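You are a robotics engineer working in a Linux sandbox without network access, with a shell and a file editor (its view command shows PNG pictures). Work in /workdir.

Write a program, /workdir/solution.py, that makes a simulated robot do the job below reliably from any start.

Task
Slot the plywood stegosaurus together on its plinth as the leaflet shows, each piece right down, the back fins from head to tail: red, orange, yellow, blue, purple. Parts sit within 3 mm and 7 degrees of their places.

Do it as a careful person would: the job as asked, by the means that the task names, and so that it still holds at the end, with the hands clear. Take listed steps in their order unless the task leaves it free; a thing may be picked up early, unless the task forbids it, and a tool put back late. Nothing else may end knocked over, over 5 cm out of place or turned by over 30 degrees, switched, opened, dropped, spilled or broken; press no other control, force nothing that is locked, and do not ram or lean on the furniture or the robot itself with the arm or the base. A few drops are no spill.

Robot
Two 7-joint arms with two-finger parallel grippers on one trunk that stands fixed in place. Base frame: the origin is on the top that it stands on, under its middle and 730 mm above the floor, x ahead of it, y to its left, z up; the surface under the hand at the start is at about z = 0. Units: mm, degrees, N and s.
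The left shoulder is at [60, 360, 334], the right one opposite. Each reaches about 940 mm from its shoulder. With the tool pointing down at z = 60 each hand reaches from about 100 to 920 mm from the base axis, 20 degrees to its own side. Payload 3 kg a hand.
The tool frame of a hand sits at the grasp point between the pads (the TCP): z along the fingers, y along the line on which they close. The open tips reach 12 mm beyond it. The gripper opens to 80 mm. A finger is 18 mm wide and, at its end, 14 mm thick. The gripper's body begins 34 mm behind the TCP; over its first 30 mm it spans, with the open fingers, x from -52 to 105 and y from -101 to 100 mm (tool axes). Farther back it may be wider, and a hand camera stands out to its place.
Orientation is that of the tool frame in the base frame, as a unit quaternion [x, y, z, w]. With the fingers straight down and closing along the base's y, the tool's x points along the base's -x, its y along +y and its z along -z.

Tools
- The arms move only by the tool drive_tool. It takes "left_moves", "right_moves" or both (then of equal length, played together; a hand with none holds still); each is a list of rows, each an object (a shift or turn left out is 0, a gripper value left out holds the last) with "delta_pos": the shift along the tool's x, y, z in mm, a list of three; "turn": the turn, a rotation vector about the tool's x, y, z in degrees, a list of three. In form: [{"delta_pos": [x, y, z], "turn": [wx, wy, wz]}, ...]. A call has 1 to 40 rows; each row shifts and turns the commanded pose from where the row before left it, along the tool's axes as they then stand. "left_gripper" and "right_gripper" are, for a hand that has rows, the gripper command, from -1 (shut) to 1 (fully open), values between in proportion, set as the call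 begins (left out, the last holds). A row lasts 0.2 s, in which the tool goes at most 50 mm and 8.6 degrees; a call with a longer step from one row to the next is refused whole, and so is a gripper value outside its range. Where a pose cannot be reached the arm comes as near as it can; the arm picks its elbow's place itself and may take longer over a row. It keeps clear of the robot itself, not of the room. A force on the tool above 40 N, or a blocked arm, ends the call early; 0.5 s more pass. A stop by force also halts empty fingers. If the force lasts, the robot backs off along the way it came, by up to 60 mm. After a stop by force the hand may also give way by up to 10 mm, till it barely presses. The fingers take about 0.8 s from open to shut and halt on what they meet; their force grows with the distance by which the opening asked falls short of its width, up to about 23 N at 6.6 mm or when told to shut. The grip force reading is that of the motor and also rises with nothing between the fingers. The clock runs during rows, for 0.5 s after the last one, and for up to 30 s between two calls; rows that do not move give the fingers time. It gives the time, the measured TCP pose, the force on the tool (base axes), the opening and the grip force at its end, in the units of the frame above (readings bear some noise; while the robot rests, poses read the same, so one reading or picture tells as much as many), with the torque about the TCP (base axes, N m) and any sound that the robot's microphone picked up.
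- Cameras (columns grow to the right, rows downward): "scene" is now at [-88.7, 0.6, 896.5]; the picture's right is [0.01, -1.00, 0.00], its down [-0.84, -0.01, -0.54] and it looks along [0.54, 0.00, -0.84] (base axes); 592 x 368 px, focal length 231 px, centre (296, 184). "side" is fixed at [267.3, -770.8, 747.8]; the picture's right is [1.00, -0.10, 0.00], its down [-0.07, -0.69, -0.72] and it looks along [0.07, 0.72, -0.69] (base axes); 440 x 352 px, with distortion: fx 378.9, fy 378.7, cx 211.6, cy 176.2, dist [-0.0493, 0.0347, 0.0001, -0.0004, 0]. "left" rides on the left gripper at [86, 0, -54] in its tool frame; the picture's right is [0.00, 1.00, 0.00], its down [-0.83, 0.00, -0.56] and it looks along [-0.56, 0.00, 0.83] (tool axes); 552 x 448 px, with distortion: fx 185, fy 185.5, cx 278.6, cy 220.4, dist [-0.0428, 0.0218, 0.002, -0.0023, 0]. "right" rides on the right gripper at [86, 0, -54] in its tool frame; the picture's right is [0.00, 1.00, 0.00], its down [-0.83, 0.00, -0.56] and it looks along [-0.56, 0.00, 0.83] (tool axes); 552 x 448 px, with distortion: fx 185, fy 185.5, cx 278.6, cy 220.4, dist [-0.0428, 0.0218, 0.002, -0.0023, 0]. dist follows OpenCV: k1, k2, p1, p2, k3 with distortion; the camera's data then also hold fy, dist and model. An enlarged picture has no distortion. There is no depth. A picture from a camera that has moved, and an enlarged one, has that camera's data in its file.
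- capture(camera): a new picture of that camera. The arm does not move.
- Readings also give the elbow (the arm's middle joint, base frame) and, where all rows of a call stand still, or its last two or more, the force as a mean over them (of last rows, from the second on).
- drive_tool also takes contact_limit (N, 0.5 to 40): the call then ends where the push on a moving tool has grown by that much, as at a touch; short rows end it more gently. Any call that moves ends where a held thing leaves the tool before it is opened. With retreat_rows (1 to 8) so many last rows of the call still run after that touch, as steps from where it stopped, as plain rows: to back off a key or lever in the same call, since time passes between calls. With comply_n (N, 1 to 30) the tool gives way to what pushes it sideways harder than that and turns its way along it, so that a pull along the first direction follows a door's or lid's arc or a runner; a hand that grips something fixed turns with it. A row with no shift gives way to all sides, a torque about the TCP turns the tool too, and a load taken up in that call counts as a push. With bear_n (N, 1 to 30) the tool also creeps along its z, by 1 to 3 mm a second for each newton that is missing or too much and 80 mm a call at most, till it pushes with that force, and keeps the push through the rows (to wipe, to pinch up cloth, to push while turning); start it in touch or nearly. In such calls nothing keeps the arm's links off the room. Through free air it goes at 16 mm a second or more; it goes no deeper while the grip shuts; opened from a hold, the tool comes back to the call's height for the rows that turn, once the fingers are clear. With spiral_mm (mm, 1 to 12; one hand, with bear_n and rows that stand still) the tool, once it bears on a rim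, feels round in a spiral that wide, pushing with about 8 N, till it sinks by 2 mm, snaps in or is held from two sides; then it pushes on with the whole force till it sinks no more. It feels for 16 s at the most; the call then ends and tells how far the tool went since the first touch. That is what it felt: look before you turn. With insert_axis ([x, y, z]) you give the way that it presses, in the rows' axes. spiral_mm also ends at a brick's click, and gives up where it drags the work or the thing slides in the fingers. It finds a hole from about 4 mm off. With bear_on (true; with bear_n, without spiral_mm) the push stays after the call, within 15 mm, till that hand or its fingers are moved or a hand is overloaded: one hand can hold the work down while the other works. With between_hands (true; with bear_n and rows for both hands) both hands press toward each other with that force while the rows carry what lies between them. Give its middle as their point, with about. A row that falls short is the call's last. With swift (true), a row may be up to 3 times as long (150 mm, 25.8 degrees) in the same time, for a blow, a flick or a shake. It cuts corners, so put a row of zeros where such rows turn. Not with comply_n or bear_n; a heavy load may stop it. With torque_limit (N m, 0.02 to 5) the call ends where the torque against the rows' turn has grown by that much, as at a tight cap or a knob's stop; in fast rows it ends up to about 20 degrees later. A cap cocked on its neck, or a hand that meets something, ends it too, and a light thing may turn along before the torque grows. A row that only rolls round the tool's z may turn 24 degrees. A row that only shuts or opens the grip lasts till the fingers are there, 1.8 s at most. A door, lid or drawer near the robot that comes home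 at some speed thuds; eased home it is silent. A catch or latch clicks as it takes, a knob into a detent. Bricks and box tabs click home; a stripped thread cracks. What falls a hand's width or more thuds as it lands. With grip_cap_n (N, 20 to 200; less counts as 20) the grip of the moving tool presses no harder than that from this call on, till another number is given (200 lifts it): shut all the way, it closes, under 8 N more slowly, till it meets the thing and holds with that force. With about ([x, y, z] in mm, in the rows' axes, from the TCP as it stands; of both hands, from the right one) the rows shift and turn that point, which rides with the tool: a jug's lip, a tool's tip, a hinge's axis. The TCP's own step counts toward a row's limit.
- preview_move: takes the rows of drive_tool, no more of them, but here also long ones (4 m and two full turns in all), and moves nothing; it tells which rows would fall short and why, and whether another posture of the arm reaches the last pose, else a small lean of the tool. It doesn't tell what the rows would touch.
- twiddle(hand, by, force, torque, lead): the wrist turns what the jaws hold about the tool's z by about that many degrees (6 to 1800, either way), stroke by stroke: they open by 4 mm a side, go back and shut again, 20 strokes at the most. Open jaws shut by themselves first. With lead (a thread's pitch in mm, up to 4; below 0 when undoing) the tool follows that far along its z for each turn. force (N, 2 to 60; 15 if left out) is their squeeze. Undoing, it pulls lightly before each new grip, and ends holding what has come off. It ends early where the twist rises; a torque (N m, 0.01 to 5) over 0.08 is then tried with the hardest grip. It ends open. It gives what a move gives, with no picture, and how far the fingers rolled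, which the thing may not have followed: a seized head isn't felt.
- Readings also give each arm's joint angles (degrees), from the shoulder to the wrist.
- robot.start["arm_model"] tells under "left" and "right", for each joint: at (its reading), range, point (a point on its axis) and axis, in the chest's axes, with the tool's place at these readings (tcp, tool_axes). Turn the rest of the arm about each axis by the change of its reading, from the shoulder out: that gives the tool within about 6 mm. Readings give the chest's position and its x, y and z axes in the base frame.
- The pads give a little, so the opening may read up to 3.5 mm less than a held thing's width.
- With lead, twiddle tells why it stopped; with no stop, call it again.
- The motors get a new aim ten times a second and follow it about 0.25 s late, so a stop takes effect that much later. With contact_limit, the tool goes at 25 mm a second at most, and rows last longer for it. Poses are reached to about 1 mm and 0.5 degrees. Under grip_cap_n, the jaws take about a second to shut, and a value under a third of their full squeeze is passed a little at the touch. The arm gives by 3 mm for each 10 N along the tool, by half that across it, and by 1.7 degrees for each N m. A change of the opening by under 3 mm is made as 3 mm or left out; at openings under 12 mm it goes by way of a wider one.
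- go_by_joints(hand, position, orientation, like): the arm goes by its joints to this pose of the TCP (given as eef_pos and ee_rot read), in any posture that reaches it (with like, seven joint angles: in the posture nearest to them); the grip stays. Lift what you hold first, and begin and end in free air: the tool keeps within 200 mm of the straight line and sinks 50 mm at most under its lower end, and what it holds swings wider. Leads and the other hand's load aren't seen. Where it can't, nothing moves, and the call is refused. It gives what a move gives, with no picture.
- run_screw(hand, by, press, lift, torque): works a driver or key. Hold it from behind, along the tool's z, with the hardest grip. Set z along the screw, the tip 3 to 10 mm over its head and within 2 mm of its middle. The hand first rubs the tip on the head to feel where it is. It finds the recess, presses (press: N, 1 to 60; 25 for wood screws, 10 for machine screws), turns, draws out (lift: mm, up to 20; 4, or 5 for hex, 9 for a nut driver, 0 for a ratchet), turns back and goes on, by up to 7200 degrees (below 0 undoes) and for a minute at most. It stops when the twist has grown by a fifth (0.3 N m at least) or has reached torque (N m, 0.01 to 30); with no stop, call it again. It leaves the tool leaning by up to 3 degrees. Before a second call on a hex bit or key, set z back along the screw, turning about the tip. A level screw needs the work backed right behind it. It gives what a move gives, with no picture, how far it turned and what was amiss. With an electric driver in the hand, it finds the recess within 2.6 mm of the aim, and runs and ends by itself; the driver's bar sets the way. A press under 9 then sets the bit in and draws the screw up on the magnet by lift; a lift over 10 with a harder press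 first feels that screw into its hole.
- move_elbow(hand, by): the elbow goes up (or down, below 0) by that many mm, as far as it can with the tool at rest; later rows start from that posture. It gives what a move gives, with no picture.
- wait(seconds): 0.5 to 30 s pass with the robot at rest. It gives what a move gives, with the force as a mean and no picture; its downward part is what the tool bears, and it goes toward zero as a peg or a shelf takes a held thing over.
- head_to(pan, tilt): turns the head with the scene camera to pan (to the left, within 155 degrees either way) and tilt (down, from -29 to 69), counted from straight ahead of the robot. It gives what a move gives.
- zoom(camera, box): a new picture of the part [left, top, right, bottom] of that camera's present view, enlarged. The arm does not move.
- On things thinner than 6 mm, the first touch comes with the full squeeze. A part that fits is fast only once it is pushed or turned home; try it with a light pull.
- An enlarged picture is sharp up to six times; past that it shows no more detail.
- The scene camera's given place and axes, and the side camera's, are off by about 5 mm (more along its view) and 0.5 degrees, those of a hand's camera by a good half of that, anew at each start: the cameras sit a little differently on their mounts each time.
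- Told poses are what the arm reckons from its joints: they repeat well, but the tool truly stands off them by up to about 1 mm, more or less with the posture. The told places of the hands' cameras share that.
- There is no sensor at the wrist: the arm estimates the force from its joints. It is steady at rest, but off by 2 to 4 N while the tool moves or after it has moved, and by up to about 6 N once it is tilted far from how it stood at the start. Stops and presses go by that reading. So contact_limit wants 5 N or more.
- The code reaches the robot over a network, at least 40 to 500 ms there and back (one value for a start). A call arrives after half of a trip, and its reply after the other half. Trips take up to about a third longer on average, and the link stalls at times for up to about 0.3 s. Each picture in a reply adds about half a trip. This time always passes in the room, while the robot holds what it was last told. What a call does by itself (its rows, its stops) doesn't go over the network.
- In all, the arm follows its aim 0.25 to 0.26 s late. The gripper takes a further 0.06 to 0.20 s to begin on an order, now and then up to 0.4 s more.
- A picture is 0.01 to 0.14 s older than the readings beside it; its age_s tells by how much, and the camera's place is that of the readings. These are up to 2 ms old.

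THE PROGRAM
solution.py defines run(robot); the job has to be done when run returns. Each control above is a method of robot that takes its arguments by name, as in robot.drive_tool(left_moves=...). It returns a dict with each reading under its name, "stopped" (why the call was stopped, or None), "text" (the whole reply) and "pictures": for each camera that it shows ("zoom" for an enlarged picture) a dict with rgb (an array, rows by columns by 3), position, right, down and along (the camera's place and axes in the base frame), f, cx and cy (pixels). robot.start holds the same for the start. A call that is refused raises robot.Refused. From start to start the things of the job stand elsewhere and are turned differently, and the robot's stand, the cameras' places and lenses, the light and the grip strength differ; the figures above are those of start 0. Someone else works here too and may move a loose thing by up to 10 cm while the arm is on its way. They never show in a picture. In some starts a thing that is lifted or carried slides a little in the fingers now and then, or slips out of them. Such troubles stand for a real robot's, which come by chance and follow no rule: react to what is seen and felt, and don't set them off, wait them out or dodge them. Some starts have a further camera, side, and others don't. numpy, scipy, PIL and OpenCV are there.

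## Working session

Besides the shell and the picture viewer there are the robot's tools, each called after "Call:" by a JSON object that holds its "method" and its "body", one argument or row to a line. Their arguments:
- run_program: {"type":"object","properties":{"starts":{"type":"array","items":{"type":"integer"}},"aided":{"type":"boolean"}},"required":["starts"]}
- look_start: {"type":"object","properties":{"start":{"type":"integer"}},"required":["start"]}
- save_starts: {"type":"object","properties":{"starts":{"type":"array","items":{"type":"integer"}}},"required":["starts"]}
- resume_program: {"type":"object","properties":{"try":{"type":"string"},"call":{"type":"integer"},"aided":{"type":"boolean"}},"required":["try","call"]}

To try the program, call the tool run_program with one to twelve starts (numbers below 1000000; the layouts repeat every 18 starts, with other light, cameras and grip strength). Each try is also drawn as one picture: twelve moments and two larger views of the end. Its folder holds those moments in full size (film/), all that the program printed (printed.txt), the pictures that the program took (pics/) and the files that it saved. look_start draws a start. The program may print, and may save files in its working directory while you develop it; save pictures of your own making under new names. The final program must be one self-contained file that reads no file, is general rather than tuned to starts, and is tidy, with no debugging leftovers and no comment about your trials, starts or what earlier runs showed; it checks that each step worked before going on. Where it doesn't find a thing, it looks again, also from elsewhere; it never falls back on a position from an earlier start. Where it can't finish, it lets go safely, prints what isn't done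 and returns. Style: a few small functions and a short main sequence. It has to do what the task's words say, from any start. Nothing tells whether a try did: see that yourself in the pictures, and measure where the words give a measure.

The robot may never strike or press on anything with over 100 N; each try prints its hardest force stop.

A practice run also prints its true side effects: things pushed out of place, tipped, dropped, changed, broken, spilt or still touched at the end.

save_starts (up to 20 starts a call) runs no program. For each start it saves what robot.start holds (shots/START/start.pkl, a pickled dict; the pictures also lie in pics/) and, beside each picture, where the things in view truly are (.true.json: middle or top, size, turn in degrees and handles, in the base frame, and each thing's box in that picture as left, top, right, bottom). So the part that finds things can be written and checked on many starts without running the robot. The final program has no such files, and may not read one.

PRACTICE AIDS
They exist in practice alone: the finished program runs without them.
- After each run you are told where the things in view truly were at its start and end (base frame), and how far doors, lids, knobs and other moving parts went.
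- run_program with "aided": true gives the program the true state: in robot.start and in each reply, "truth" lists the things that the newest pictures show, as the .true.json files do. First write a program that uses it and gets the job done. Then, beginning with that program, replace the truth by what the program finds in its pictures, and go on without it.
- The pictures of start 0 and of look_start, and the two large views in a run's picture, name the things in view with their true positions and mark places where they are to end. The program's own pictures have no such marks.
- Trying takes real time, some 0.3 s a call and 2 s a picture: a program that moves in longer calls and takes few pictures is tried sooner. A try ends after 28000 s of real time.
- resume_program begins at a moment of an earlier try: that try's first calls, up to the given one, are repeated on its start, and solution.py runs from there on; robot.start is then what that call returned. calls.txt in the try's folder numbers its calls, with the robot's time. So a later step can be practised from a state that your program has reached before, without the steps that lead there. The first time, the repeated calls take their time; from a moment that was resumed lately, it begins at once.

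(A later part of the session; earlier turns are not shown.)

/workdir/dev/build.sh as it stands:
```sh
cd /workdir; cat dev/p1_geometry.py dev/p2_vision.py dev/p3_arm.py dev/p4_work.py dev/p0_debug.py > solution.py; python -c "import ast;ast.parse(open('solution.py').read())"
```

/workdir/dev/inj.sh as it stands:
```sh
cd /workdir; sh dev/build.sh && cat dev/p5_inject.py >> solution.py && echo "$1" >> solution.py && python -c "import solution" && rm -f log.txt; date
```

```bash
cd /workdir && cat dev/p4_work.py
```

```text
# ---------------------------------------------------------------- grasps

class Grasp(NamedTuple):
    """The tool in a piece's frame, the width between its pads, and how much the grasp is disliked."""
    tool: np.ndarray
    width: int
    dislike: float

    @property
    def opening(self):
        return min(80, self.width + 11)

    def made(self, pose, tool):
        """The grasp as it comes out with the piece and the tool at these poses; the pads centre and square the piece."""
        amiss = np.concatenate(offset(self.tool, inv(pose) @ tool))
        return self._replace(tool=self.tool @ nudge(amiss * (1, 0, 1, 0, 1, 0)))


PLY = 9


def by_faces(x, z, lean, dislike):
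    """Grasps of both faces at x, z, from all round; best is the lean toward +x, with the camera on top."""
    return [Grasp(shift(x, 0, z) @ turn(y=180 + lean + more) @ turn(z=90 - 90 * side), PLY,
                  dislike + min(abs(more) / 10, 8) + 1.5 * (side * (x + lean + more) < 0))
            for more in range(-180, 180, 15) for side in (1, -1)]


def by_edges(x, z, angle, width, dislike):
    """Pinches across the outline at x, z, for a piece that lies on a face; the tips stop short of that face."""
    across = shift(x, 0, z) @ turn(y=-angle) @ turn(x=-90) @ turn(z=-90)
    return [Grasp(across @ turn(y=face) @ shift(z=0.7 - 13.1 * np.cos(np.radians(abs(tilt) - 43.5))) @ turn(y=tilt)
                  @ turn(z=side), round(width), dislike + abs(tilt) / 8)
            for face in (0, 180) for tilt in (0, 20, -20, 35, -35) for side in (0, 180)]


def spanning(a, b, dislike):
    """The pinch from one point of an outline to another."""
    x, z = np.subtract(b, a)
    return *np.add(a, b) / 2, np.degrees(np.arctan2(z, x)), np.hypot(x, z), dislike


@cache
def grasps(name):
    """All ways to hold a piece at which the hand keeps off it, the best first."""
    if name == 'body':
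        faces = [(0, 63, 0, 0), (21, 64, 15, 4), (-21, 64, -15, 4), (63, 50, 30, 8), (-63, 50, -30, 8), (0, 24, 180, 6)]
        edges = [(-142, 22, 100, 24, 4), (84.5, 32.5, 74, 69, 6), (-84.5, 32.5, 106, 69, 6), (122, 32, 90, 29, 14)]
    elif 'legs' in name:
        faces = [(0, 72, 0, 0), (9, 73, 25, 0.5), (12, 72, 45, 1.5), (16, 72, 60, 3), (26, 56, 75, 5), (28, 22, 120, 7)]
        edges = [(28.5, 22, 0, 23, 2), (28.5, 10, 0, 23, 3), (0, 74, 90, 50, 8)]
    else:
        k = FIN_SCALES[name]
        faces = [(20, min(44, 14 + 38 * k), 30, 0), (18, 40, 0, 1), (22, 45, 55, 2), (23 * k, 14 + 24 * k, 75, 4),
                 (0, 22, 0, 6), (12, 9, 135, 7)]
        tip = np.array([28 * k, 14 + 53.7 * k])
        edges = [(0, 5, 0, 39, 2), (24.5 * k, 14 + 28.5 * k, 138, 30 * k, 4), (0, 14 + 22.4 * k, 0, 76.2 * k, 6),
                 spanning((13, 0), tip, 8), spanning((-19, 0), tip, 10)]
    every = [g for face in faces for g in by_faces(*face)] + [g for edge in edges for g in by_edges(*edge)]
    return sorted((g for g in every if clearance(hand_skin(g.opening), g.tool, [(SOLIDS[name], np.eye(4))], -np.inf) > 3),
                  key=lambda grasp: grasp.dislike)


def base_of(name):
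    """The part that takes a piece, and its place on the plinth."""
    return (BODY, SEATS['body']) if name in FIN_SCALES else (PLINTH, np.eye(4))


def both_ways(name, pose):
    return [pose] if name == 'body' else [pose, pose @ turn(z=180)]


def can_share(first, second, margin=4):
    """Whether a second hand can come in along its fingers while the first holds the piece, both in its frame."""
    way = line(second.tool, second.tool @ shift(z=-70))
    return clearance(hand_skin(second.opening), way, hand_parts(first.tool, first.opening), -np.inf).min() > margin


def meetings(first, second, side):
    """Poses of a piece at which two hands with these grasps come at it from above and from their own sides."""
    a, b = -first.tool[:3, 2], -second.tool[:3, 2]
    level = np.eye(4)
    level[:3, :3] = Rotation.align_vectors([(0, side, 0), (0, 0, 1)], [a - b, a + b + 0.01], [np.inf, 1])[0].as_matrix()
    return [shift(x, 0, 300) @ turn(z=yaw) @ turn(y=roll) @ level @ shift(*-first.tool[:3, 3])
            for x, roll, yaw in product((330, 400), (0, 35, -35, 70, -70), (0, 25, -25))]


def balls_of(solid, pose):
    points = put(pose, solid.patches[::max(1, len(solid.patches) // 24), 0] * (1, 0, 1))
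    return np.c_[points, np.full(len(points), 14)]


def grips(arm, grasp):
    return abs(arm.gap - grasp.width) < (3.5 if grasp.width == PLY else 8)


def sag(name, pose, grasp):
    """How much the piece's weight tends to turn it between the pads."""
    solid, tool = SOLIDS[name], pose @ grasp.tool
    return abs(np.cross(put(pose, solid.middle) - tool[:3, 3], tool[:3, 1])[2]) * solid.radius ** 2 / 1e5


def hoist(name, tool, grasp):
    """The tool's way up with the body in a pinch, which bears little twist: it turns till the body hangs."""
    if name != 'body' or grasp.width == PLY:
        return []
    (x, _, z), (down_x, _, down_z) = put(inv(grasp.tool), BODY.middle), -tool[2, :3]
    angle = np.arctan2(down_x * z - down_z * x, down_x * x + down_z * z)
    return [raised(tool, (np.hypot(x, z) + 165) * abs(np.sin(a))) @ turn(y=np.degrees(a)) for a in np.linspace(0, angle, 7)[1:]]


def plinth_in(view, area):
    """The plinth's pose if the view shows it within the area, the head's end of the model to the left."""
    poses = placings(view, PLINTH, np.eye(4), *area, range(-180, 0, 6))
    pose, support = (search(view, PLINTH, poses, (10, 10, 1, 0.3, 0.3, 5), 2) or [(None, 0)])[0]
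    log('  plinth seen', pose is not None and six(pose), support)  #D
    return pose if support > 0.52 else None


def sits(name, pose, seat):
    middle = shift(*SOLIDS[name].middle)
    log('  sits', name, min((np.concatenate(offset(way @ middle, pose @ middle)) for way in both_ways(name, seat)), key=norm))  #D
    return any(near(way @ middle, pose @ middle, 3, 5) for way in both_ways(name, seat))


# ---------------------------------------------------------------- the work

AREA = np.array([(70, -720), (560, 640)])
SWEEP = np.array([(300, -420), (320, -160), (320, 100), (300, 360), (180, -100), (180, 150), (440, -300), (440, 0),
                  (250, -620)])
UPRIGHT = (10, 10, 0.7, 1.5, 1.5, 10)
IN_HAND = (10, 0.5, 10, 0.5, 10, 0.5)
SLIDES = np.array([shift(x, 0, z) @ turn(y=a) for a in range(-60, 61, 4) for x, z in product(range(-39, 40, 3), repeat=2)])
SWINGS = np.array([shift(z=5) @ turn(y=a) @ shift(z=-5) for a in range(-120, 121, 4)])
RELEASE = 16


class Builder:
    def __init__(self, robot):
        self.robot = robot
        self.arms = [Arm(robot, hand) for hand in ('left', 'right')]
        self.cameras = {arm: Camera(robot, arm.hand, arm) for arm in self.arms}
        self.scene = Camera(robot, 'scene')
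        self.plinth, self.seated, self.loose, self.racks = None, [], {}, {}
        self.arm, self.held, self.grasp = self.arms[0], None, None
        self.last_place, self.spoilt, self.refuted, self.lifted = None, [], [], set()
        self.rng = np.random.default_rng(0)

    # -- what is where

    def model(self, but=None):
        """The plinth and what is seated on it."""
        places = {'plinth': (PLINTH, np.eye(4)), **{name: (SOLIDS[name], SEATS[name]) for name in self.seated}}
        return [(solid, self.plinth @ place) for name, (solid, place) in places.items()
                if name != but and self.plinth is not None]

    def strewn(self, but=None):
        """The loose pieces and their racks."""
        return [(SOLIDS[name], pose) for name, pose in self.loose.items() if name != but] + list(self.racks.values())

    def things(self, but=None):
        return self.model(but) + self.strewn(but)

    def hazards(self):
        """The things and, to be safe, each piece of unknown whereabouts as if it stood loosely on its seat."""
        astray = self.lifted - {self.held, *self.loose, *self.seated}
        return self.things() + [(SOLIDS[name], raised(self.plinth @ SEATS[name], 20)) for name in sorted(astray)]

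    def load(self):
        return SOLIDS[self.held], self.arm.pose @ inv(self.grasp.tool)

    def above(self, tool, name=None, grasp=None):
        """The tool's pose raised till the hand, and a piece in that grasp, are well over all things."""
        points = np.r_[hand_skin(80), put(inv(grasp.tool), SOLIDS[name].skin(5))] if grasp else hand_skin(80)
        ceiling = max([115] + [put(pose, solid.corners)[..., 2].max() for solid, pose in self.hazards()])
        return raised(tool, max(0, ceiling + 30 - put(tool, points)[:, 2].min()))

    def room(self, points, but=None):
        """For each set of points, how far it keeps from the other things, the robot and the leaflet, seen from above."""
        taken = cKDTree(np.concatenate([put(pose, solid.skin(9))[:, :2] for solid, pose in self.things(but)]))
        flat = np.asarray(points)[..., :2]
        bases = [norm(flat - arm.base[0, :2], axis=-1) - 120 for arm in self.arms]
        return np.min([taken.query(flat)[0], *bases, flat[..., 0] - 70, 500 - flat[..., 0], 650 - abs(flat[..., 1])], 0).min(-1)

    # -- getting about

    def other(self, arm):
        return self.arms[arm is self.arms[0]]

    def planner(self, arm, beside=None):
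        """Plans for an arm while the other one is in the posture beside, else at rest."""
        other = self.other(arm)
        loads = {self.arm: balls_of(SOLIDS[self.held], inv(self.grasp.tool))[::2]} if self.held else {}
        return Planner(arm, loads.get(arm, ()),
                       other.balls((other.rest if beside is None else beside)[None], loads.get(other, ()))[0],
                       np.concatenate([MAST[:1]] + [balls_of(*thing) for thing in self.hazards() if thing[0].half < 10]))

    def travel(self, arm, poses, meeting=False, like=None):
        """Takes the tool to the first pose, in a posture from which it can follow the others; tells whether it could."""
        planner = self.planner(arm, self.other(arm).posture)
        postures, costs = planner.postures(poses, meeting)
        for _ in range(4):
            if not len(costs):
                break
            goal = postures[np.argmin(costs + 0.6 * abs(postures - (arm.posture if like is None else like)).sum(1))]
            log('travel', arm.hand, poses[0][:3, 3], 'cost', costs.min(), np.degrees(goal).round())  #D
            if planner.go(goal) and arm.reaches(poses):
                arm.move(poses[0])
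                return True
            others = abs(postures - goal).max(1) > 0.35
            postures, costs = postures[others], costs[others]
        return False

    def rise(self, arm):
        goal = self.above(arm.aim, self.held, self.grasp if arm is self.arm else None)
        if not near(arm.aim, goal, 1, 1) and not arm.slide(goal, speed=20):
            arm.slide(goal, speed=5, contact_limit=10)

    def park(self, arm):
        if not near(arm.pose, arm.berth, 10, 10):
            self.rise(arm)
            arm.grip(80)
            self.travel(arm, [arm.berth], like=arm.rest)

    def use(self, arm):
        self.park(self.other(arm))
        self.arm = arm

    def start(self):
        self.robot.head_to(pan=0, tilt=62)
        self.scene.look()
        for arm in self.arms:
            arm.slide(raised(arm.aim, max(0, 370 - arm.aim[2, 3])), gap=80)
        for arm in self.arms:
            self.park(arm)
            self.cameras[arm].calibrate()
            log('calibrated', arm.hand, six(inv(self.cameras[arm].told) @ self.cameras[arm].mount))  #D

    # -- finding things

    def look(self, points=None, blockers=()):
        return self.cameras[self.arm].look(points, blockers)

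    def look_round(self, spot, count, reach):
        """Views of the top within reach of a spot, taken by a hand from up to four places over it."""
        places = [(60, 70), (-70, -60), (60, -70), (-70, 60)][:count]
        box = np.array(list(product((-reach, reach), (-reach, reach), (0, 120)))) + (*spot[:2], 0)
        tours = [(arm, [self.above(shift(spot[0] + x + 1.6 * lean, spot[1] + y, 200) @ turn(y=180 + lean)) for x, y in places])
                 for arm in self.arms for lean in (20, 0, 40, -20)]
        for arm, poses in self.easiest(tours)[:3]:
            self.use(arm)
            if self.travel(arm, poses):
                return [self.look(box, self.model()) for pose in poses if arm.slide(pose)]
        return self.look_from_aside(spot, count, box)

    def look_from_aside(self, spot, count, box):
        """The same where the robot itself is in the way, from wherever a hand gets."""
        stands, views = [], []
        for arm, (pose,) in self.easiest([(arm, [self.above(shift(*spot[:2], 200) @ turn(z=yaw) @ shift(ahead) @ turn(y=190))])
                                          for arm in self.arms for yaw in range(0, 360, 30) for ahead in (40, -60, -160)]):
            eye = (pose @ self.cameras[arm].mount)[:3, 3]
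            if len(stands) < 2 * count and len(views) < count and all(norm(eye - stand) > 90 for stand in stands):
                stands.append(eye)
                self.use(arm)
                if self.travel(arm, [pose]):
                    views.append(self.look(box, self.model()))
        return views

    def easiest(self, tours):
        """Those pairs of an arm and its poses that the arm follows well, the easiest first."""
        costs = [self.planner(arm).cost(poses) + 2 * (arm is not self.arm) for arm, poses in tours]
        return [tours[i] for i in np.argsort(costs, kind='stable') if costs[i] < 40]

    def overview(self, middle):
        """The head's view of a strip across the top."""
        return self.scene.look(list(product((-60, 640), (middle - 310, middle + 310), [40])), self.model())

    def standing(self, view, solid, area):
        """The poses at which the view shows such a piece standing in a rack."""
        poses = placings(view, solid, shift(z=RACK_FLOOR), *area, range(0, 360 if solid is BODY else 180, 6))
        taken, found = [pose for other, pose in self.model() + self.refuted if other is solid], []
        for _ in range(2 if solid is LEG else 1):
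            for other in taken + found:
                poses = poses[norm(poses[:, :2, 3] - other[:2, 3], axis=1) > 30]
            fits = search(view, solid, poses, UPRIGHT, RACK_TOP + 1)[:1]
            if solid is BODY:
                fits += [fit([view], solid, pose @ turn(z=180), UPRIGHT, 10, RACK_TOP + 1) for pose, _ in fits]
            pose, support = max(fits, key=lambda result: result[1], default=(None, 0))
            if support > 0.72 and abs(pose[2, 3] - RACK_FLOOR) < norm((view.pose - pose)[:3, 3]) / 90 and all(norm(pose[:2, 3] - other[:2, 3]) > 30 for other in taken + found):
                log('  seen', solid.colour, six(pose), support)  #D
                found.append(pose)
        return found

    def take_stock(self, view, area):
        """Notes the plinth and the pieces that stand in their racks within the area."""
        if self.plinth is None:
            self.plinth = plinth_in(view, area)
< truncated lines 299-527 >
..., way, self.things(but=name)).min() > 2):
                    tours += [(arm, [top, start, step @ start]) for arm in self.arms]
            yield from self.easiest(tours)[:2]

    def shove(self, name):
        """Shoves a piece that no hand gets at into the open."""
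        for arm, (top, start, end) in islice(self.shoves(name), 8):
            log('SHOVE', name, arm.hand, six(start), (end - start)[:2, 3])  #D
            self.use(arm)
            if self.travel(arm, [top, start, end]):
                arm.grip(0)
                self.last_place = end[:3, 3]
                if arm.slide(raised(start, 12), speed=5, contact_limit=10):
                    arm.steer(raised(start, 12), 1, 1)
                    if arm.slide(start, speed=2, contact_limit=6) and arm.slide(end, speed=5, contact_limit=8):
                        arm.slide(shift(*(-10 * (end - start)[:3, 3] / norm((end - start)[:3, 3]))) @ end)
                    log('  shoved', (arm.pose - end)[:3, 3], arm.force)  #D
                del self.loose[name]
                return self.rise(arm)
        raise Lost('no hand gets at it')

    @staticmethod
    def close_in(arm, goal, lead, grasp):
        """Brings the open fingers round the piece and shuts them; draws back if that fails."""
        arm.grip(grasp.opening)
        arm.move(goal @ lead, speed=8, contact_limit=10)
        arm.steer(goal @ lead, 0.6, 0.5)
        if arm.slide(goal, speed=5, contact_limit=10):
            if grasp.width != PLY:
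                arm.slide(goal @ shift(z=7), speed=1, contact_limit=6)
            arm.grip(0)
        log('  gripped', arm.gap, grasp.width, arm.force, np.concatenate(offset(goal, arm.pose)))  #D
        if not grips(arm, grasp):
            arm.grip(grasp.opening)
            arm.slide(goal @ lead, speed=8)
            raise Trouble('the fingers missed it')

    def check_grip(self):
        if not grips(self.arm, self.grasp):
            raise Trouble('it slipped out of the fingers')

    def slides(self):
        """The poses to which the held piece may have slid or swung between the pads."""
        solid, tool = SOLIDS[self.held], self.arm.pose
        poses = tool @ (SLIDES if self.grasp.width == PLY else SWINGS) @ inv(self.grasp.tool)
        return poses[solid.distance((inv(poses) @ tool)[:, :3, 3]) < 7] if self.grasp.width == PLY else poses

    def check_hold(self):
        """Measures how the piece sits in the fingers; it counts as having slid only if the picture plainly says so."""
        self.check_grip()
        (solid, pose), by_face = self.load(), self.grasp.width == PLY
        view = self.look(box_round(pose, solid, 20) if by_face or solid is not BODY else None)
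        if by_face:
            kept = settle([view], solid, self.load()[1], (2, 0.5, 2, 0.5, 0.15, 0.5), 2, around(1.5, 'xz'))
            others = [settle([view], solid, pose, IN_HAND, 2, around(1.5, 'xz'))
                      for pose, _ in search(view, solid, self.slides(), IN_HAND, rate=band)[:3]]
        else:
            kept = fit([view], solid, self.load()[1], (3,) * 6, 3)
            others = search(view, solid, self.slides(), (3,) * 6)
        pose, support = best_of([kept, *others], [view], solid)
        log('    kept', kept[1], agreement(view, solid, kept[0]), 'best', support, agreement(view, solid, pose), np.concatenate(offset(kept[0], pose)))  #D
        if kept[1] > min(0.8, support - 0.1) and agreement(view, solid, kept[0]) > 0.9 * agreement(view, solid, pose):
            pose, support = kept
        slid = not near(self.grasp.tool, inv(pose) @ self.arm.pose, 2.5, 2.5)  #D
        log('  SLID' if slid else '  hold', np.concatenate(offset(self.grasp.tool, inv(pose) @ self.arm.pose)), support, self.arm.gap)  #D
        if slid or support < .8: keep(view, [(solid, pose)], True)  #D
        self.note_hold(pose, support > 0.4)

    def check_face(self):
        """Has the other hand look at the held piece's face: edge-on, its turn between the pads shows poorly."""
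        self.rise(self.arm)
        arm, (solid, pose) = self.other(self.arm), self.load()
        spot = shift(*pose[:3, 3]) @ shift(0, 330 * arm.side, 150) @ turn(z=-90 * arm.side) @ turn(y=155)
        if self.travel(arm, [spot]):
            view = self.cameras[arm].look(box_round(pose, solid, 30), hand_parts(self.arm.pose, self.arm.gap + 1))
            for pose, support in search(view, solid, self.slides(), IN_HAND)[:1]:
                log('  FACE', np.concatenate(offset(self.grasp.tool, inv(pose) @ self.arm.pose)), support); keep(view, [(solid, pose)], True)  #D
                self.note_hold(pose, support > 0.6)
        self.park(arm)

    def note_hold(self, pose, sure):
        if sure:
            self.grasp = self.grasp._replace(tool=inv(pose) @ self.arm.pose)

    # -- passing a piece to the other hand

    def passes(self, name, taker):
        """The grasps in which the other hand can take the piece over, and where, the best first."""
        giver, first, seconds = self.arm, self.grasp, []
        for grasp, way in product(grasps(name), both_ways(name, np.eye(4))):
            second = grasp._replace(tool=way @ grasp.tool)
            if len(seconds) < 12 and can_share(first, second):
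                seconds.append((second.dislike + self.onward(name, taker, second), second))
        options = []
        for onward, second in sorted(seconds, key=lambda option: option[0])[:4]:
            for pose in meetings(first, second, giver.side):
                pose = self.above(pose @ first.tool, name, first) @ inv(first.tool)
                postures, costs = self.planner(giver).postures([pose @ first.tool @ shift(z=z) for z in (0, -80)])
                if costs.min(initial=np.inf) < 15:
                    way = [pose @ second.tool @ shift(z=z) for z in (-120, 0)]
                    cost = self.planner(taker, postures[costs.argmin()]).cost(way, meeting=True)
                    options.append((onward + costs.min() + cost + sag(name, pose, first), pose, second))
            if any(option[0] < onward + 3 for option in options):
                break
        options.sort(key=lambda option: option[0])
        log('PASSES', name, [round(float(o[0]), 1) for o in sorted(seconds, key=lambda o: o[0])[:5]], [round(float(o[0]), 1) for o in options[:6]])  #D
        return [option[1:] for option in options[:4] if option[0] < np.inf]

    def hand_over(self, name):
        giver, taker, solid = self.arm, self.other(self.arm), SOLIDS[name]
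        for pose, grasp in self.passes(name, taker):
            self.park(taker)
            if self.travel(giver, [pose @ self.grasp.tool @ shift(z=z) for z in (0, -80)]):
                self.check_hold()
                pose = self.load()[1]
                if can_share(self.grasp, grasp, 1) and self.travel(
                        taker, [pose @ grasp.tool @ shift(z=z) for z in (-120, -60)], meeting=True):
                    break
        else:
            raise Trouble('the hands cannot meet')
        log('  meet', six(pose), six(grasp.tool), grasp.width)  #D
        try:
            for back, reach in ((120, 6), (60, 2)):
                taker.move(pose @ grasp.tool @ shift(z=-back), gap=80 if back > 100 else grasp.opening + 10)
                view = self.cameras[taker].look(box_round(pose, solid, 12), hand_parts(giver.pose, giver.gap + 1))
                seen, support = fit([view], solid, pose, (reach / 2,) * 3 + (reach,) * 3, reach)
                log('  taker sees', np.concatenate(offset(pose, seen)), support); keep(view, [(solid, seen)], True)  #D
                pose = seen if support > 0.4 else pose
            self.close_in(taker, pose @ grasp.tool, shift(z=-50), grasp)
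        except Trouble:
            taker.slide(pose @ grasp.tool @ shift(z=-120))
            raise
        giver.grip(self.grasp.opening)
        self.arm, self.grasp = taker, grasp.made(pose, taker.pose)
        giver.slide(giver.aim @ shift(z=-80), speed=10)
        taker.slide(taker.aim @ shift(z=-60), speed=10)
        self.park(giver)
        self.check_hold()

    # -- placing

    def carry(self, name):
        """Brings the piece over its seat, by way of the other hand if the grasp does not suit; gives that seat."""
        for _ in range(4):
            self.rise(self.arm)
            for _, seat, way in self.seatings(name, self.arm, self.grasp, -0.5):
                if self.travel(self.arm, way):
                    return seat
            self.hand_over(name)
        raise Trouble('no hand can bring it to its seat')

    def sight(self, name, flip, reach):
        """The piece's seat, from fresh looks at the piece and at the part that takes it."""
        self.check_hold()
        if not self.fits_seat(name, self.grasp, -1):
            raise Trouble('it has slid too far in the fingers')
        solid, place = base_of(name)
        view = self.look(box_round(self.plinth @ place, solid, reach), self.things() + [self.load()])
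        seat, support = self.seat_in([view], name, reach)
        if support < 0.35:
            raise Trouble('its seat is not where it was seen')
        return seat @ flip

    def sink(self, name, goal, depth):
        """Lowers the piece into its slot, working it to and fro if it sticks; tells whether it got right down."""
        arm = self.arm
        arm.steer(raised(goal, depth + 2), 0.35, 0.3)
        arm.slide(raised(arm.aim, -depth - 6), speed=1, contact_limit=5)
        log('  down', arm.pose[2, 3] - goal[2, 3], arm.force)  #D
        self.check_grip()
        if arm.pose[2, 3] - goal[2, 3] >= 3.5:
            pressed = raised(arm.aim, -2)
            for aside in (0, 1.6, -1.6, 0):
                arm.slide(shift(*(aside * self.plinth[:3, 1 if name in FIN_SCALES else 0])) @ pressed, speed=0.4)
            arm.slide(raised(arm.aim, goal[2, 3] - 4 - arm.aim[2, 3]), speed=1, contact_limit=6)
            log('  DOWN2', arm.pose[2, 3] - goal[2, 3], arm.force)  #D
            self.check_grip()
        return arm.pose[2, 3] - goal[2, 3] < 3.5

    def place(self, name):
        flip = inv(self.plinth @ SEATS[name]) @ self.carry(name)
        arm, depth = self.arm, 30 if name in FIN_SCALES else 40 if name == 'body' else 15
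        seat = self.sight(name, flip, 5)
        for attempt, aside in enumerate(((0, 0), (0, 0), (0, 0.5), (0, -0.5), (2, 0), (-2, 0), (0, 1), (0, -1))):
            if name != 'body' and attempt == (1 if name in FIN_SCALES else 3):
                self.check_face()
            arm.move(raised(seat @ self.grasp.tool, depth + 8), speed=5, contact_limit=10)
            seat = self.sight(name, flip, 2)
            goal = seat @ shift(*aside) @ self.grasp.tool
            if self.sink(name, goal, depth):
                break
            arm.move(raised(arm.aim, goal[2, 3] + depth + 4 - arm.aim[2, 3]), speed=4)
        else:
            raise Trouble('it does not go into its slot')
        self.seated.append(name)
        self.let_go()
        views = [self.look(box_round(seat, SOLIDS[name], 10), self.model())
                 for aside in (0, 60) if arm.slide(arm.aim @ shift(y=aside))]
        self.verify(name, seat, views)

    def let_go(self):
        self.arm.grip(max(RELEASE, self.grasp.width + 7))
        self.last_place = self.arm.pose[:3, 3].copy()
        self.held = self.grasp = None
        self.arm.slide(raised(self.arm.aim, 30), speed=6)
        self.rise(self.arm)
        self.arm.grip(80)

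    def set_down(self):
        """Stands the piece that is held on the freest part of the top."""
        points = put(inv(self.grasp.tool), SOLIDS[self.held].skin(9))
        spots = [shift(x, y, 30) @ turn(z=yaw) @ DOWN for x, y, yaw in product(range(200, 420, 40), range(-520, 400, 40), (0, 90))]
        for spot in (spots[i] for i in np.argsort(-self.room([put(spot, points) for spot in spots]))[:100]):
            if self.travel(self.arm, [self.above(spot, self.held, self.grasp), spot]):
                break
        log('SET DOWN', self.arm.pose[:3, 3])  #D
        if grips(self.arm, self.grasp):
            self.arm.slide(raised(self.arm.aim, 15 - self.arm.aim[2, 3]), speed=5, contact_limit=7)
        self.let_go()

    # -- the steps, with what to do when one fails

    def fit_in(self, name):
        """Gets one piece seated, from wherever it is."""
        for base in ['body'] if name in FIN_SCALES else ['front legs', 'hind legs'] if name == 'body' else []:
            if base not in self.seated:
                self.fit_in(base)
        if name not in (self.held, *self.loose, *self.seated):
            self.find(name)
        if name in self.loose:
            self.pick(name)
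        if self.held:
            self.place(name)
        if name not in self.seated:
            raise Trouble('it does not sit right')

    def persist(self, step, *args):
        """Does a step; after a mishap it draws back and begins that step anew."""
        stuck = False
        for attempt in range(14):
            try:
                if attempt:
                    self.draw_back(set_down=stuck)
                    stuck = bool(self.held)
                return step(*args)
            except (Trouble, self.robot.Refused) as trouble:
                log('TROUBLE', *args, trouble, self.arm.pose[:3, 3], self.arm.gap)  #D
                last = trouble
        raise Lost(last)

    def draw_back(self, set_down):
        """Gets both hands clear; a piece that is still held is kept unless it is to be set down."""
        self.arm.note(self.robot.wait(seconds=0.5))
        if self.held and not grips(self.arm, self.grasp):
            print('LOST', self.held, self.arm.pose[:3, 3].round())  #D
            self.let_go()
        self.rise(self.arm)
        self.park(self.other(self.arm))
        if not self.held:
            self.arm.grip(80)
        elif set_down:
            self.set_down()
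            self.measure_plinth()
            self.inspect()

    def build(self):
        """Seats the pieces in turn; a fin that cannot be had for now is left till the others are out of the way."""
        for name in SOLIDS:
            try:
                self.persist(self.fit_in, name)
            except Lost as trouble:
                if name not in FIN_SCALES:
                    raise
                print(f'The {name} fin has to wait: {trouble}')
                self.persist(self.finish)
        self.persist(self.inspect)

    def finish(self):
        self.draw_back(set_down=True)
        self.park(self.arm)


def run(robot):
    builder = Builder(robot)
    try:
        builder.persist(builder.start)
        builder.persist(builder.survey)
        for _ in range(3):
            if len(builder.seated) < len(SOLIDS):
                builder.build()
    except Lost as trouble:
        print('Giving up:', trouble)
    with suppress(Lost):
        builder.persist(builder.finish)
    left = [name for name in SOLIDS if name not in builder.seated]
    print('Not seated: ' + ', '.join(left) if left else 'The stegosaurus is built.')
```

```bash
cd /workdir && sed -n 297,530p dev/p4_work.py
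```

```text
        if self.plinth is None:
            self.plinth = plinth_in(view, area)
        for solid in RACKS:
            names = [name for name in SOLIDS if SOLIDS[name] is solid and name not in self.seated]
            for pose in self.standing(view, solid, area)[:len(names)] if names else ():
                name = min(names, key=lambda n: norm(self.loose[n][:3, 3] - pose[:3, 3]) if n in self.loose else 28)
                names.remove(name)
                self.loose[name] = pose
                if name not in self.lifted:
                    self.racks[name] = RACKS[solid], shift(*pose[:2, 3]) @ turn(z=yaw_of(pose))

    def scan(self, spot, count, reach):
        views = self.look_round(spot, count, reach)
        for view in views:
            self.take_stock(view, (spot[:2] + np.array([[-reach], [reach]])).clip(*AREA))
        return views

    def survey(self):
        """Looks over the top from the head, then at each rack from close by, then wherever else something may be."""
        def missing():
            return self.plinth is None or len(self.loose) < len(SOLIDS)

        for middle in (0, 330, -330):
            if missing():
                self.take_stock(self.overview(middle), AREA)
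        for group in (FIN_SCALES, ['body'], ['front legs', 'hind legs']):
            if places := [self.loose[name][:2, 3] for name in group if name in self.loose]:
                self.scan(np.mean(places, 0), 1, 190)
        for spot in SWEEP:
            if missing():
                self.scan(spot, 1, 240)
        if self.plinth is None:
            raise Lost('the plinth is not to be seen')
        self.measure_plinth()

    def measure_plinth(self):
        """Measures the plinth's place from close by, by the body once that sits on it."""
        solid, place = base_of('red' if 'body' in self.seated else 'body')
        spot, spread, yaw = self.plinth[:2, 3], (20, 20, 2, 0.3, 0.3, 3), round(yaw_of(self.plinth))
        for view in self.look_round(spot, 1, 240 if solid is BODY else 190):
            for other, _ in self.model():
                view = view.without(other)
            poses = placings(view, solid, place, spot - 120, spot + 120, range(yaw - 30, yaw + 31, 5))
            guesses = [self.plinth @ place] + [pose for pose, _ in search(view, solid, poses, spread, 2)]
            pose, support = best_of([fit([view], solid, guess, spread, 12, 2) for guess in guesses], [view], solid)
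            log('  plinth', six(pose @ inv(place)), support)  #D
            if support > 0.4:
                self.plinth = pose @ inv(place)

    def sightings(self):
        """Views round the place where a piece last was, then of all the top from the head, then from the hands."""
        if self.last_place is not None:
            yield self.last_place, self.scan(self.last_place[:2], 2, 240)
        for middle in (0, 330, -330):
            self.park(self.arm)
            yield np.array([300, middle]), [self.overview(middle)]
        for spot in SWEEP:
            yield spot, self.scan(spot, 2, 240)

    def find(self, name):
        """Looks for a piece that was moved or dropped."""
        solid = SOLIDS[name]
        for spot, views in self.sightings():
            for view in views:
                view.account_for(self.strewn())
                keep(view, [])  #D
            hints = sorted((hint for view in views for hint in stains(view, solid, spot, self.plinth[1, 3])), key=lambda hint: -hint[0])
            log('  hints', [(round(float(a), 2), b[:2].round()) for a, b in hints])  #D
            for _, place in hints[:3]:
                if name not in self.loose and name not in self.seated:
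                    self.study(name, place)
            if name in self.loose or name in self.seated:
                return
        raise Lost('it is nowhere to be seen')

    def study(self, name, place):
        """Measures a piece that lies or leans near a place."""
        solid = SOLIDS[name]
        views = self.look_round(place, 4, solid.radius + 40)
        for view in views:
            view.account_for(self.strewn())
        pose, support = tumble(views, solid, place, self.plinth @ SEATS[name]) if len(views) > 1 else (None, 0)
        if pose is not None: log('  TUMBLE', six(pose), put(pose, solid.middle), support); [keep(v, [(solid, pose)], True) for v in views]  #D
        if support > 0.65 and sits(name, pose, self.seat_in(views, name, 3)[0]):
            self.seated.append(name)
        elif support > 0.65:
            self.loose[name] = pose

    def seat_in(self, views, name, reach):
        """Where the piece has to go, as the views show the part that takes it, and their support."""
        solid, place = base_of(name)
        pose, support = settle([view.without(solid) for view in views], solid, self.plinth @ place,
                               (reach, reach, 2, 0.5, 0.5, 2), reach, around(reach if reach > 3 else 0), 2)
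        log('  seat', six(pose @ inv(place)), support)  #D
        return (pose @ inv(place) if support > 0.5 else self.plinth) @ SEATS[name], support

    def verify(self, name, seat, views):
        """Counts a piece as seated only if the views show it so."""
        solid = SOLIDS[name]
        pose, support = fit([view.without(solid) for view in views], solid, seat, (3,) * 6, 3)
        log('  seated', name, support)  #D
        if support < 0.6 or not sits(name, pose, seat):
            [keep(view.without(solid), [(solid, pose)], True) for view in views]  #D
            log('  AMISS', name)  #D
            self.seated.remove(name)

    def inspect(self):
        """Looks whether all still sits right; the legs are taken to, once the body sits on them."""
        views = self.look_round(self.plinth[:2, 3], 4, 150)
        seats = {name: self.seat_in(views, name, 3)[0] for name in self.seated
                 if SOLIDS[name] is not LEG or 'body' not in self.seated}
        for name, seat in seats.items():
            self.verify(name, seat, views)

    # -- choosing how

    def fits_seat(self, name, grasp, margin):
        """The piece's seats, either way round, at which a hand with this grasp keeps off the other things."""
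        return [seat for seat in both_ways(name, self.plinth @ SEATS[name]) if grasp.width == PLY and clearance(
            hand_skin(RELEASE), line(seat @ grasp.tool, raised(seat @ grasp.tool, 90)), self.things(but=name)).min() > margin]

    def seatings(self, name, arm, grasp, margin=1.5):
        """Those that the arm reaches, as (cost, seat, the tool's way down), the best first."""
        ways = [(seat, line(self.above(seat @ grasp.tool, name, grasp), seat @ grasp.tool, 4))
                for seat in self.fits_seat(name, grasp, margin)]
        return sorted(((self.planner(arm).cost(way), seat, way) for seat, way in ways), key=lambda seating: seating[0])

    def onward(self, name, arm, grasp):
        """The cost of getting a piece from this grasp to its seat, if need be by way of the other hand."""
        cost = min((seating[0] for seating in self.seatings(name, arm, grasp)), default=np.inf)
        finals = (final._replace(tool=way @ final.tool) for final in grasps(name)[:12] if self.fits_seat(name, final, 1.5)
                  for way in both_ways(name, np.eye(4)))
        return cost if cost < 25 else 25 if any(can_share(grasp, final) for final in finals) else 50

    def way_in(self, name, pose, grasp):
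        """The tool's poses high over a piece, before it and at it, if the hand can come down or in along its fingers."""
        goal, hand, others = pose @ grasp.tool, hand_skin(grasp.opening), self.things(but=name)
        load = put(inv(grasp.tool), SOLIDS[name].skin(5))
        if clearance(hand, goal, others) < 1.5 or any(near(goal, other, 8, 12) for other in self.spoilt):
            return None
        for before in (raised(goal, 45), goal @ shift(z=-60))[grasp.width != PLY:]:
            top = self.above(before, name, grasp)
            out = line(raised(goal, 16), raised(before, 16)) + line(raised(before, 16), top)
            if (clearance(hand, line(before, goal) + line(top, before), self.things()).min() > 1.5
                    and clearance(hand, out, others).min() > 1 and clearance(load, out, others).min() > min(-2, clearance(load, goal, others))):
                return top, before, goal

    def options(self, name):
        """The arms, grasps and ways in that take a loose piece, the best first."""
        options = []
        for grasp, pose in product(grasps(name), both_ways(name, self.loose[name])):
            costs = sorted(option[0] for option in options)
            if len(costs) > 2 and costs[1] < grasp.dislike + (25 if len(costs) > 30 else 2):
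                break
            if way := self.way_in(name, pose, grasp):
                for arm in self.arms:
                    poses = [*line(*way[:2], 3), way[2], *hoist(name, way[2], grasp)]
                    cost = self.planner(arm).cost(poses) + grasp.dislike + (arm is not self.arm)
                    if cost < np.inf:
                        options.append((cost + self.onward(name, arm, grasp), arm, pose, grasp, way))
        options.sort(key=lambda option: option[0])
        log('options', name, len(options), [(round(float(o[0]), 1), o[1].hand[0], o[3].width) for o in options[:6]])  #D
        return [option[1:] for option in options[:6]]

    # -- picking

    def measure(self, name, pose, reach):
        """The loose piece's pose as the hand now sees it; it is forgotten if it is no longer there."""
        view = self.look(box_round(pose, SOLIDS[name], 10), self.things(but=name))
        seen, support = settle([view], SOLIDS[name], pose, (reach, reach, 1, 1, 1, 1.5), reach + 1, around(1.5 * reach))
        log('  measure', six(seen), support, np.concatenate(offset(pose, seen)))  #D
        if support < 0.6 or not near(pose, seen, 11, 6):
            keep(view, [(SOLIDS[name], seen)], True)  #D
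            self.refuted.append((SOLIDS[name], self.loose.pop(name)))
            raise Trouble('it is not where it was seen')
        self.loose[name] = seen
        return seen

    def pick(self, name):
        self.last_place = self.loose[name][:3, 3]
        for arm, pose, grasp, (top, before, goal) in self.options(name):
            self.use(arm)
            if self.travel(arm, [top, before, goal, *hoist(name, goal, grasp)]):
                break
        else:
            self.shove(name)
            raise Trouble('it had to be shoved into the open')
        log('  chose', arm.hand, six(pose), six(grasp.tool), grasp.width, (before - goal)[:3, 3])  #D
        lead, steps = inv(goal) @ before, line(top, before)
        free = np.cumprod(clearance(hand_skin(80), steps, self.things()) > 10).sum()
        pose = self.measure(name, pose, 4)
        arm.move(shift(*(steps[max(free - 1, 0)] - goal)[:3, 3]) @ pose @ grasp.tool, speed=5, contact_limit=10)
        pose = self.measure(name, pose, 2)
        self.spoilt.append(pose @ grasp.tool)
        self.close_in(arm, pose @ grasp.tool, lead, grasp)
        self.spoilt.pop()
        self.lifted.add(name)
        self.held, self.grasp = name, grasp.made(self.loose.pop(name), arm.pose)
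        way_out = hoist(name, arm.aim, grasp) or [raised(pose @ grasp.tool @ lead, 16)]
        arm.slide(raised(arm.aim, 16), speed=4)
        for out in way_out:
            if not arm.slide(out, speed=12):
                arm.slide(out, speed=5, contact_limit=10)
        self.rise(arm)
        self.check_hold()

    def tracks(self, name):
        """Ways to shove a loose piece into the open, as a frame behind it whose x leads there and a length."""
        solid, pose, others, tracks = SOLIDS[name], self.loose[name], self.things(but=name), []
        skin, middle = put(pose, solid.skin(5)), put(pose, solid.patches[:, 0]).mean(0)
        least = min(0, clearance(skin, np.eye(4), others)) - 1.5
        for angle, length in product(range(0, 360, 15), (30, 60, 120)):
            track = shift(*middle[:2], np.clip(middle[2] - 2, 4, 40)) @ turn(z=angle)
            step, (ahead, aside, _) = shift(*(length * track[:3, 0])), put(inv(track), skin).T
            if clearance(skin, line(np.eye(4), step), others).min() > least:
                lack = max(0, 70 - self.room(put(step, skin), name)) + length / 15
                tracks += [(lack + abs(off) + self.rng.uniform(0, 12), track @ shift(ahead[abs(aside - off) < 15].min() - 20, off), length + 8)
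                           for off in (0, -18, 18, -36, 36) if aside.min() < off < aside.max()]
        return [track[1:] for track in sorted(tracks, key=lambda track: track[0])]

    def shoves(self, name):
        """The arms and the tool's poses (high, behind the piece, done) for such shoves with the shut fingers."""
        hands = np.array([turn(z=yaw) @ turn(y=180 + lean) @ shift(9 * np.sign(lean), 0, -9.5)
                          for lean, yaw in product((0, 20, -20, 38, 52), range(0, 360, 30))])
        for track, length in self.tracks(name):
            step, tours = shift(*(length * track[:3, 0])), []
            for start in (track @ hands)[clearance(hand_skin(0), track @ hands, self.things()) > 2.5]:
                top = self.above(start)
                way = line(start, step @ start) + line(step @ start, step @ top)
                if (len(tours) < 12 and clearance(hand_skin(0), line(top, start), self.things()).min() > 2
                        and clearance(hand_skin(0), way, self.things(but=name)).min() > 2):
                    tours += [(arm, [top, start, step @ start]) for arm in self.arms]
            yield from self.easiest(tours)[:2]
```

```bash
cd /workdir && cat dev/p5_inject.py dev/p0_debug.py; sh dev/inj.sh "MODES=['flat','tip']; CHANCE={'*':0,'body':1}; SHOVE=0; DEFER=0; MOVE=0; MOVEP=0; ONLY_BODY=5"
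```

```text
# INJECT
import zlib
ONLY_BODY = MOVE = MOVEP = DEFER = SHOVE = FACE = 0
_run = run
def run(robot):
    rng = np.random.default_rng(zlib.crc32(robot.start['pictures']['scene']['rgb'].tobytes()))
    plan = {n: rng.choice(MODES) for n in SOLIDS if rng.random() < CHANCE.get(n, CHANCE['*'])}
    log('PLAN', plan)
    state = {}
    def drop(b, mode):
        if b.held and plan.get(b.held) == mode:
            del plan[b.held]
            log('INJECT', b.held, mode, b.arm.pose[:3, 3])
            if mode == 'slide':
                b.arm.slide(b.arm.aim); b.grasp = b.grasp._replace(tool=b.grasp.tool @ shift(1, 0, -1.5) @ turn(y=rng.choice((-6, 6)))); return
            b.arm.grip(14); b.arm.slide(b.arm.aim); b.arm.grip(0); b.arm.slide(b.arm.aim)
            raise Trouble('injected drop')
    carry, sight, swing, rise = Builder.carry, Builder.sight, Arm.swing, Builder.rise
    def c(self, name):
        state['b'] = self; drop(self, 'top')
        if plan.get(self.held) == 'tip':
            self.arm.slide(shift(rng.uniform(-10, 60) * (name == 'body'), rng.uniform(-80, 80), 0) @ self.arm.aim @ turn(x=rng.choice((-30, 30)))); drop(self, 'tip')
        if plan.get(self.held) == 'flat':
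            self.travel(self.arm, [shift(rng.uniform(380, 430), self.plinth[1, 3] - rng.uniform(250, 330), 250) @ turn(z=rng.uniform(-15, 15)) @ shift(*-self.arm.aim[:3, 3]) @ self.arm.aim @ turn(x=rng.choice((-30, 30)))]); drop(self, 'flat')
        pass; state['carry'] = True
        try: return carry(self, name)
        finally: state['carry'] = False
    def sw(self, posture):
        b = state.get('b')
        if state.get('carry') and self is b.arm and plan.get(b.held) == 'way':
            swing(self, self.posture + rng.uniform(.3, 1) * (posture - self.posture)); drop(b, 'way')
        return swing(self, posture)
    def s(self, name, flip, reach):
        drop(self, 'seat' if reach > 3 else 'low')
        if reach > 3: drop(self, 'slide')
        if reach > 3 and name != 'body' and rng.random() < FACE: self.check_face()
        return sight(self, name, flip, reach)
    def r(self, arm):
        if arm is self.arm and self.held and plan.get(self.held) == 'lift':
            goal = self.above(arm.aim, self.held, self.grasp)
            arm.slide(raised(arm.aim, rng.uniform(.2, 1) * (goal - arm.aim)[2, 3])); drop(self, 'lift')
        return rise(self, arm)
    options, shoved = Builder.options, set()
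    defer = {n for n in FIN_SCALES if rng.random() < DEFER}
    def o(self, name):
        if name in defer:
            defer.remove(name); log('INJECT defer', name); raise Lost('deferred')
        if name in self.lifted and name not in shoved and self.loose[name][2, 2] < .9 and rng.random() < SHOVE:
            shoved.add(name); log('INJECT shove', name); return []
        return options(self, name)
    Builder.options = o
    pick, moved = Builder.pick, set()
    def jolt(c):
        a = rng.uniform(0, 360); return shift(*c[:2]) @ turn(z=a) @ shift(rng.uniform(30, 100)) @ turn(z=-a + rng.uniform(-10, 10)) @ shift(*-c[:2])
    def p(self, name):
        if name not in moved and rng.random() < MOVE:
            group = [n for n in SOLIDS if (n in FIN_SCALES and name in FIN_SCALES) or SOLIDS[n] is SOLIDS[name]]
            j = jolt(self.loose[name][:3, 3]); log('INJECT move', name, (j @ self.loose[name] - self.loose[name])[:2, 3])
            for n in group:
                if n in self.loose: self.loose[n] = j @ self.loose[n]
                self.racks[n] = self.racks[n][0], j @ self.racks[n][1]
        moved.add(name)
        pick(self, name)
        if rng.random() < MOVEP:
            j = jolt(self.plinth[:3, 3]); log('INJECT plinth', (j @ self.plinth - self.plinth)[:2, 3]); self.plinth = j @ self.plinth
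    Builder.pick = p
    fit_in = Builder.fit_in
    def f(self, name):
        state['n'] = state.get('n', 0) + (name == 'body')
        if ONLY_BODY and (name in FIN_SCALES or state['n'] > ONLY_BODY): raise SystemExit
        return fit_in(self, name)
    Builder.fit_in = f
    Builder.carry, Builder.sight, Arm.swing, Builder.rise = c, s, sw, r
    with suppress(SystemExit): _run(robot)

# DEBUG
import time,pickle,warnings
warnings.simplefilter('ignore')
_RAW=False
_ALL={**SOLIDS,'plinth':PLINTH,'finger':FINGER,'palm':PALM,'tip':TIP,**{f'hand{i}':h for i,h in enumerate(HAND)},**{f'rack{i}':h for i,h in enumerate(RACKS.values())}}
def _name(s): return next(k for k,v in _ALL.items() if v is s)
_init=View.__init__
def _i(self,picture,white,*a):
    self.picture={k:v for k,v in picture.items()}; self.white=white; _init(self,picture,white,*a)
View.__init__=_i
np.set_printoptions(suppress=True, linewidth=200, precision=2)
_LOG = open('log.txt', 'w'); _N = [0]
def log(*a):
    print(*[round(float(x), 2) if isinstance(x, (float, np.floating)) else x for x in a], file=_LOG, flush=True)
def six(p): return np.r_[p[:3,3],Rotation.from_matrix(p[:3,:3]).as_euler('xyz',degrees=True)]
def keep(view,items,raw=False):
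    sc=1
    im=np.clip(170*np.clip(view.image,0,9)**.8,0,255).astype(np.uint8)[:448,:,::-1].copy()
    for it in items:
        solid,pose=it[:2]; e=Edges(view,solid,pose,.5,*it[2:])
        if not len(e.weights): continue
        for q,w,m,k in zip(view.project(put(pose,e.points)),e.weights/(e.lengths+1e-9),e.misses(pose),e.scale):
            cv2.circle(im,(int(q[0]+.5),int(q[1]+.5)),1,(255,255,255) if w>.1 and abs(m)<.8+.25*k else (255,0,255),-1)
    _N[0]+=1
    if _RAW or raw: pickle.dump(dict(picture=view.picture,white=view.white,pose=view.pose,blockers=[(_name(s),p) for s,p in view.blockers],items=[(_name(i[0]),*i[1:]) for i in items]),open(f'k{_N[0]:03d}.pkl','wb'))
    cv2.imwrite(f'k{_N[0]:03d}.jpg',im[::-1,::-1]); print(f'      (k{_N[0]})',file=_LOG,flush=True)
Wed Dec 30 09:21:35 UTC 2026
```

Call:
{"method": "run_program", "body": {
  "starts": [216,217],
  "aided": true
}}

```text
start 216: the program ran to its end; ended at 721 s after 505 calls; force stops 0; side effects: stego body is still touched; picture: runs/033_start216/film.png
truly, at the start (base frame, mm): leg piece middle [231.0, 245.0, 62.0], turned 16.0 degrees; leg piece middle [246.0, 191.0, 62.0], turned 16.0 degrees; stegosaurus body middle [426.0, 13.0, 57.0], turned -83.0 degrees; red back fin middle [321.0, -295.0, 38.0], turned 17.0 degrees; orange back fin middle [359.0, -421.0, 42.0], turned 17.0 degrees; yellow back fin middle [333.0, -337.0, 46.0], turned 17.0 degrees; blue back fin middle [308.0, -253.0, 44.0], turned 17.0 degrees; purple back fin middle [346.0, -379.0, 40.0], turned 17.0 degrees; stegosaurus leaflet middle [597.0, 265.0, 133.0], turned -94.0 degrees; body rack middle [426.0, 16.0, 12.0], turned 7.0 degrees; fin rack middle [333.0, -337.0, 12.0], turned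 -73.0 degrees; slate plinth middle [290.0, -50.0, 15.0], turned -90.0 degrees; leg rack middle [238.0, 218.0, 12.0], turned -74.0 degrees
truly, at the end (base frame, mm): leg piece middle [290.0, 0.0, 66.0], turned -180.0 degrees; leg piece middle [290.0, -100.0, 66.0], turned 0.0 degrees; stegosaurus body middle [427.0, -61.0, 296.0], turned -52.0 degrees; red back fin middle [321.0, -295.0, 38.0], turned 17.0 degrees; orange back fin middle [359.0, -421.0, 42.0], turned 17.0 degrees; yellow back fin middle [333.0, -337.0, 46.0], turned 17.0 degrees; blue back fin middle [308.0, -253.0, 44.0], turned 17.0 degrees; purple back fin middle [346.0, -379.0, 40.0], turned 17.0 degrees; letter p type block middle [340.0, -830.0, 12.0], turned -90.0 degrees; letter o type block middle [240.0, -830.0, 12.0], turned -90.0 degrees; body rack middle [425.0, 16.0, 12.0], turned 7.0 degrees; fin rack middle [333.0, -337.0, 12.0], turned -73.0 degrees; star type block middle [140.0, -830.0, 12.0], turned -90.0 degrees; letter d type block middle [340.0, -905.0, 12.0], turned -90.0 degrees; slate plinth middle [290.0, -50.0, 15.0], turned -90.0 degrees; star type block middle [240.0, -905.0, 12.0], turned -90.0 degrees
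LOST front legs [298.   0. 180.]
LOST body [464.  54. 208.]

start 217: the program ran to its end; ended at 757 s after 479 calls; force stops 0; side effects: none; picture: runs/033_start217/film.png
truly, at the start (base frame, mm): leg piece middle [209.0, 182.0, 62.0], turned 16.0 degrees; leg piece middle [224.0, 128.0, 62.0], turned 16.0 degrees; stegosaurus body middle [436.0, -38.0, 57.0], turned -87.0 degrees; red back fin middle [347.0, -336.0, 38.0], turned -26.0 degrees; orange back fin middle [288.0, -455.0, 42.0], turned -26.0 degrees; yellow back fin middle [327.0, -376.0, 46.0], turned -26.0 degrees; blue back fin middle [366.0, -297.0, 44.0], turned -26.0 degrees; purple back fin middle [308.0, -415.0, 40.0], turned -26.0 degrees; stegosaurus leaflet middle [607.0, 206.0, 133.0], turned -90.0 degrees; body rack middle [436.0, -35.0, 12.0], turned 3.0 degrees; fin rack middle [327.0, -376.0, 12.0], turned -116.0 degrees; slate plinth middle [290.0, -50.0, 15.0], turned -90.0 degrees; letter p type block middle [340.0, -830.0, 12.0], turned -90.0 degrees
truly, at the end (base frame, mm): leg piece middle [290.0, -100.0, 66.0], turned -180.0 degrees; leg piece middle [290.0, 0.0, 66.0], turned 0.0 degrees; stegosaurus body middle [640.0, -404.0, 5.0], turned -44.0 degrees; red back fin middle [347.0, -337.0, 38.0], turned -26.0 degrees; orange back fin middle [288.0, -455.0, 42.0], turned -26.0 degrees; yellow back fin middle [327.0, -376.0, 46.0], turned -26.0 degrees; blue back fin middle [366.0, -297.0, 44.0], turned -26.0 degrees; purple back fin middle [307.0, -415.0, 40.0], turned -26.0 degrees
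LOST body [429. -79. 208.]
LOST body [ 482. -370.  951.]
LOST body [ 494. -305.  456.]
LOST body [ 510. -311.  455.]
```

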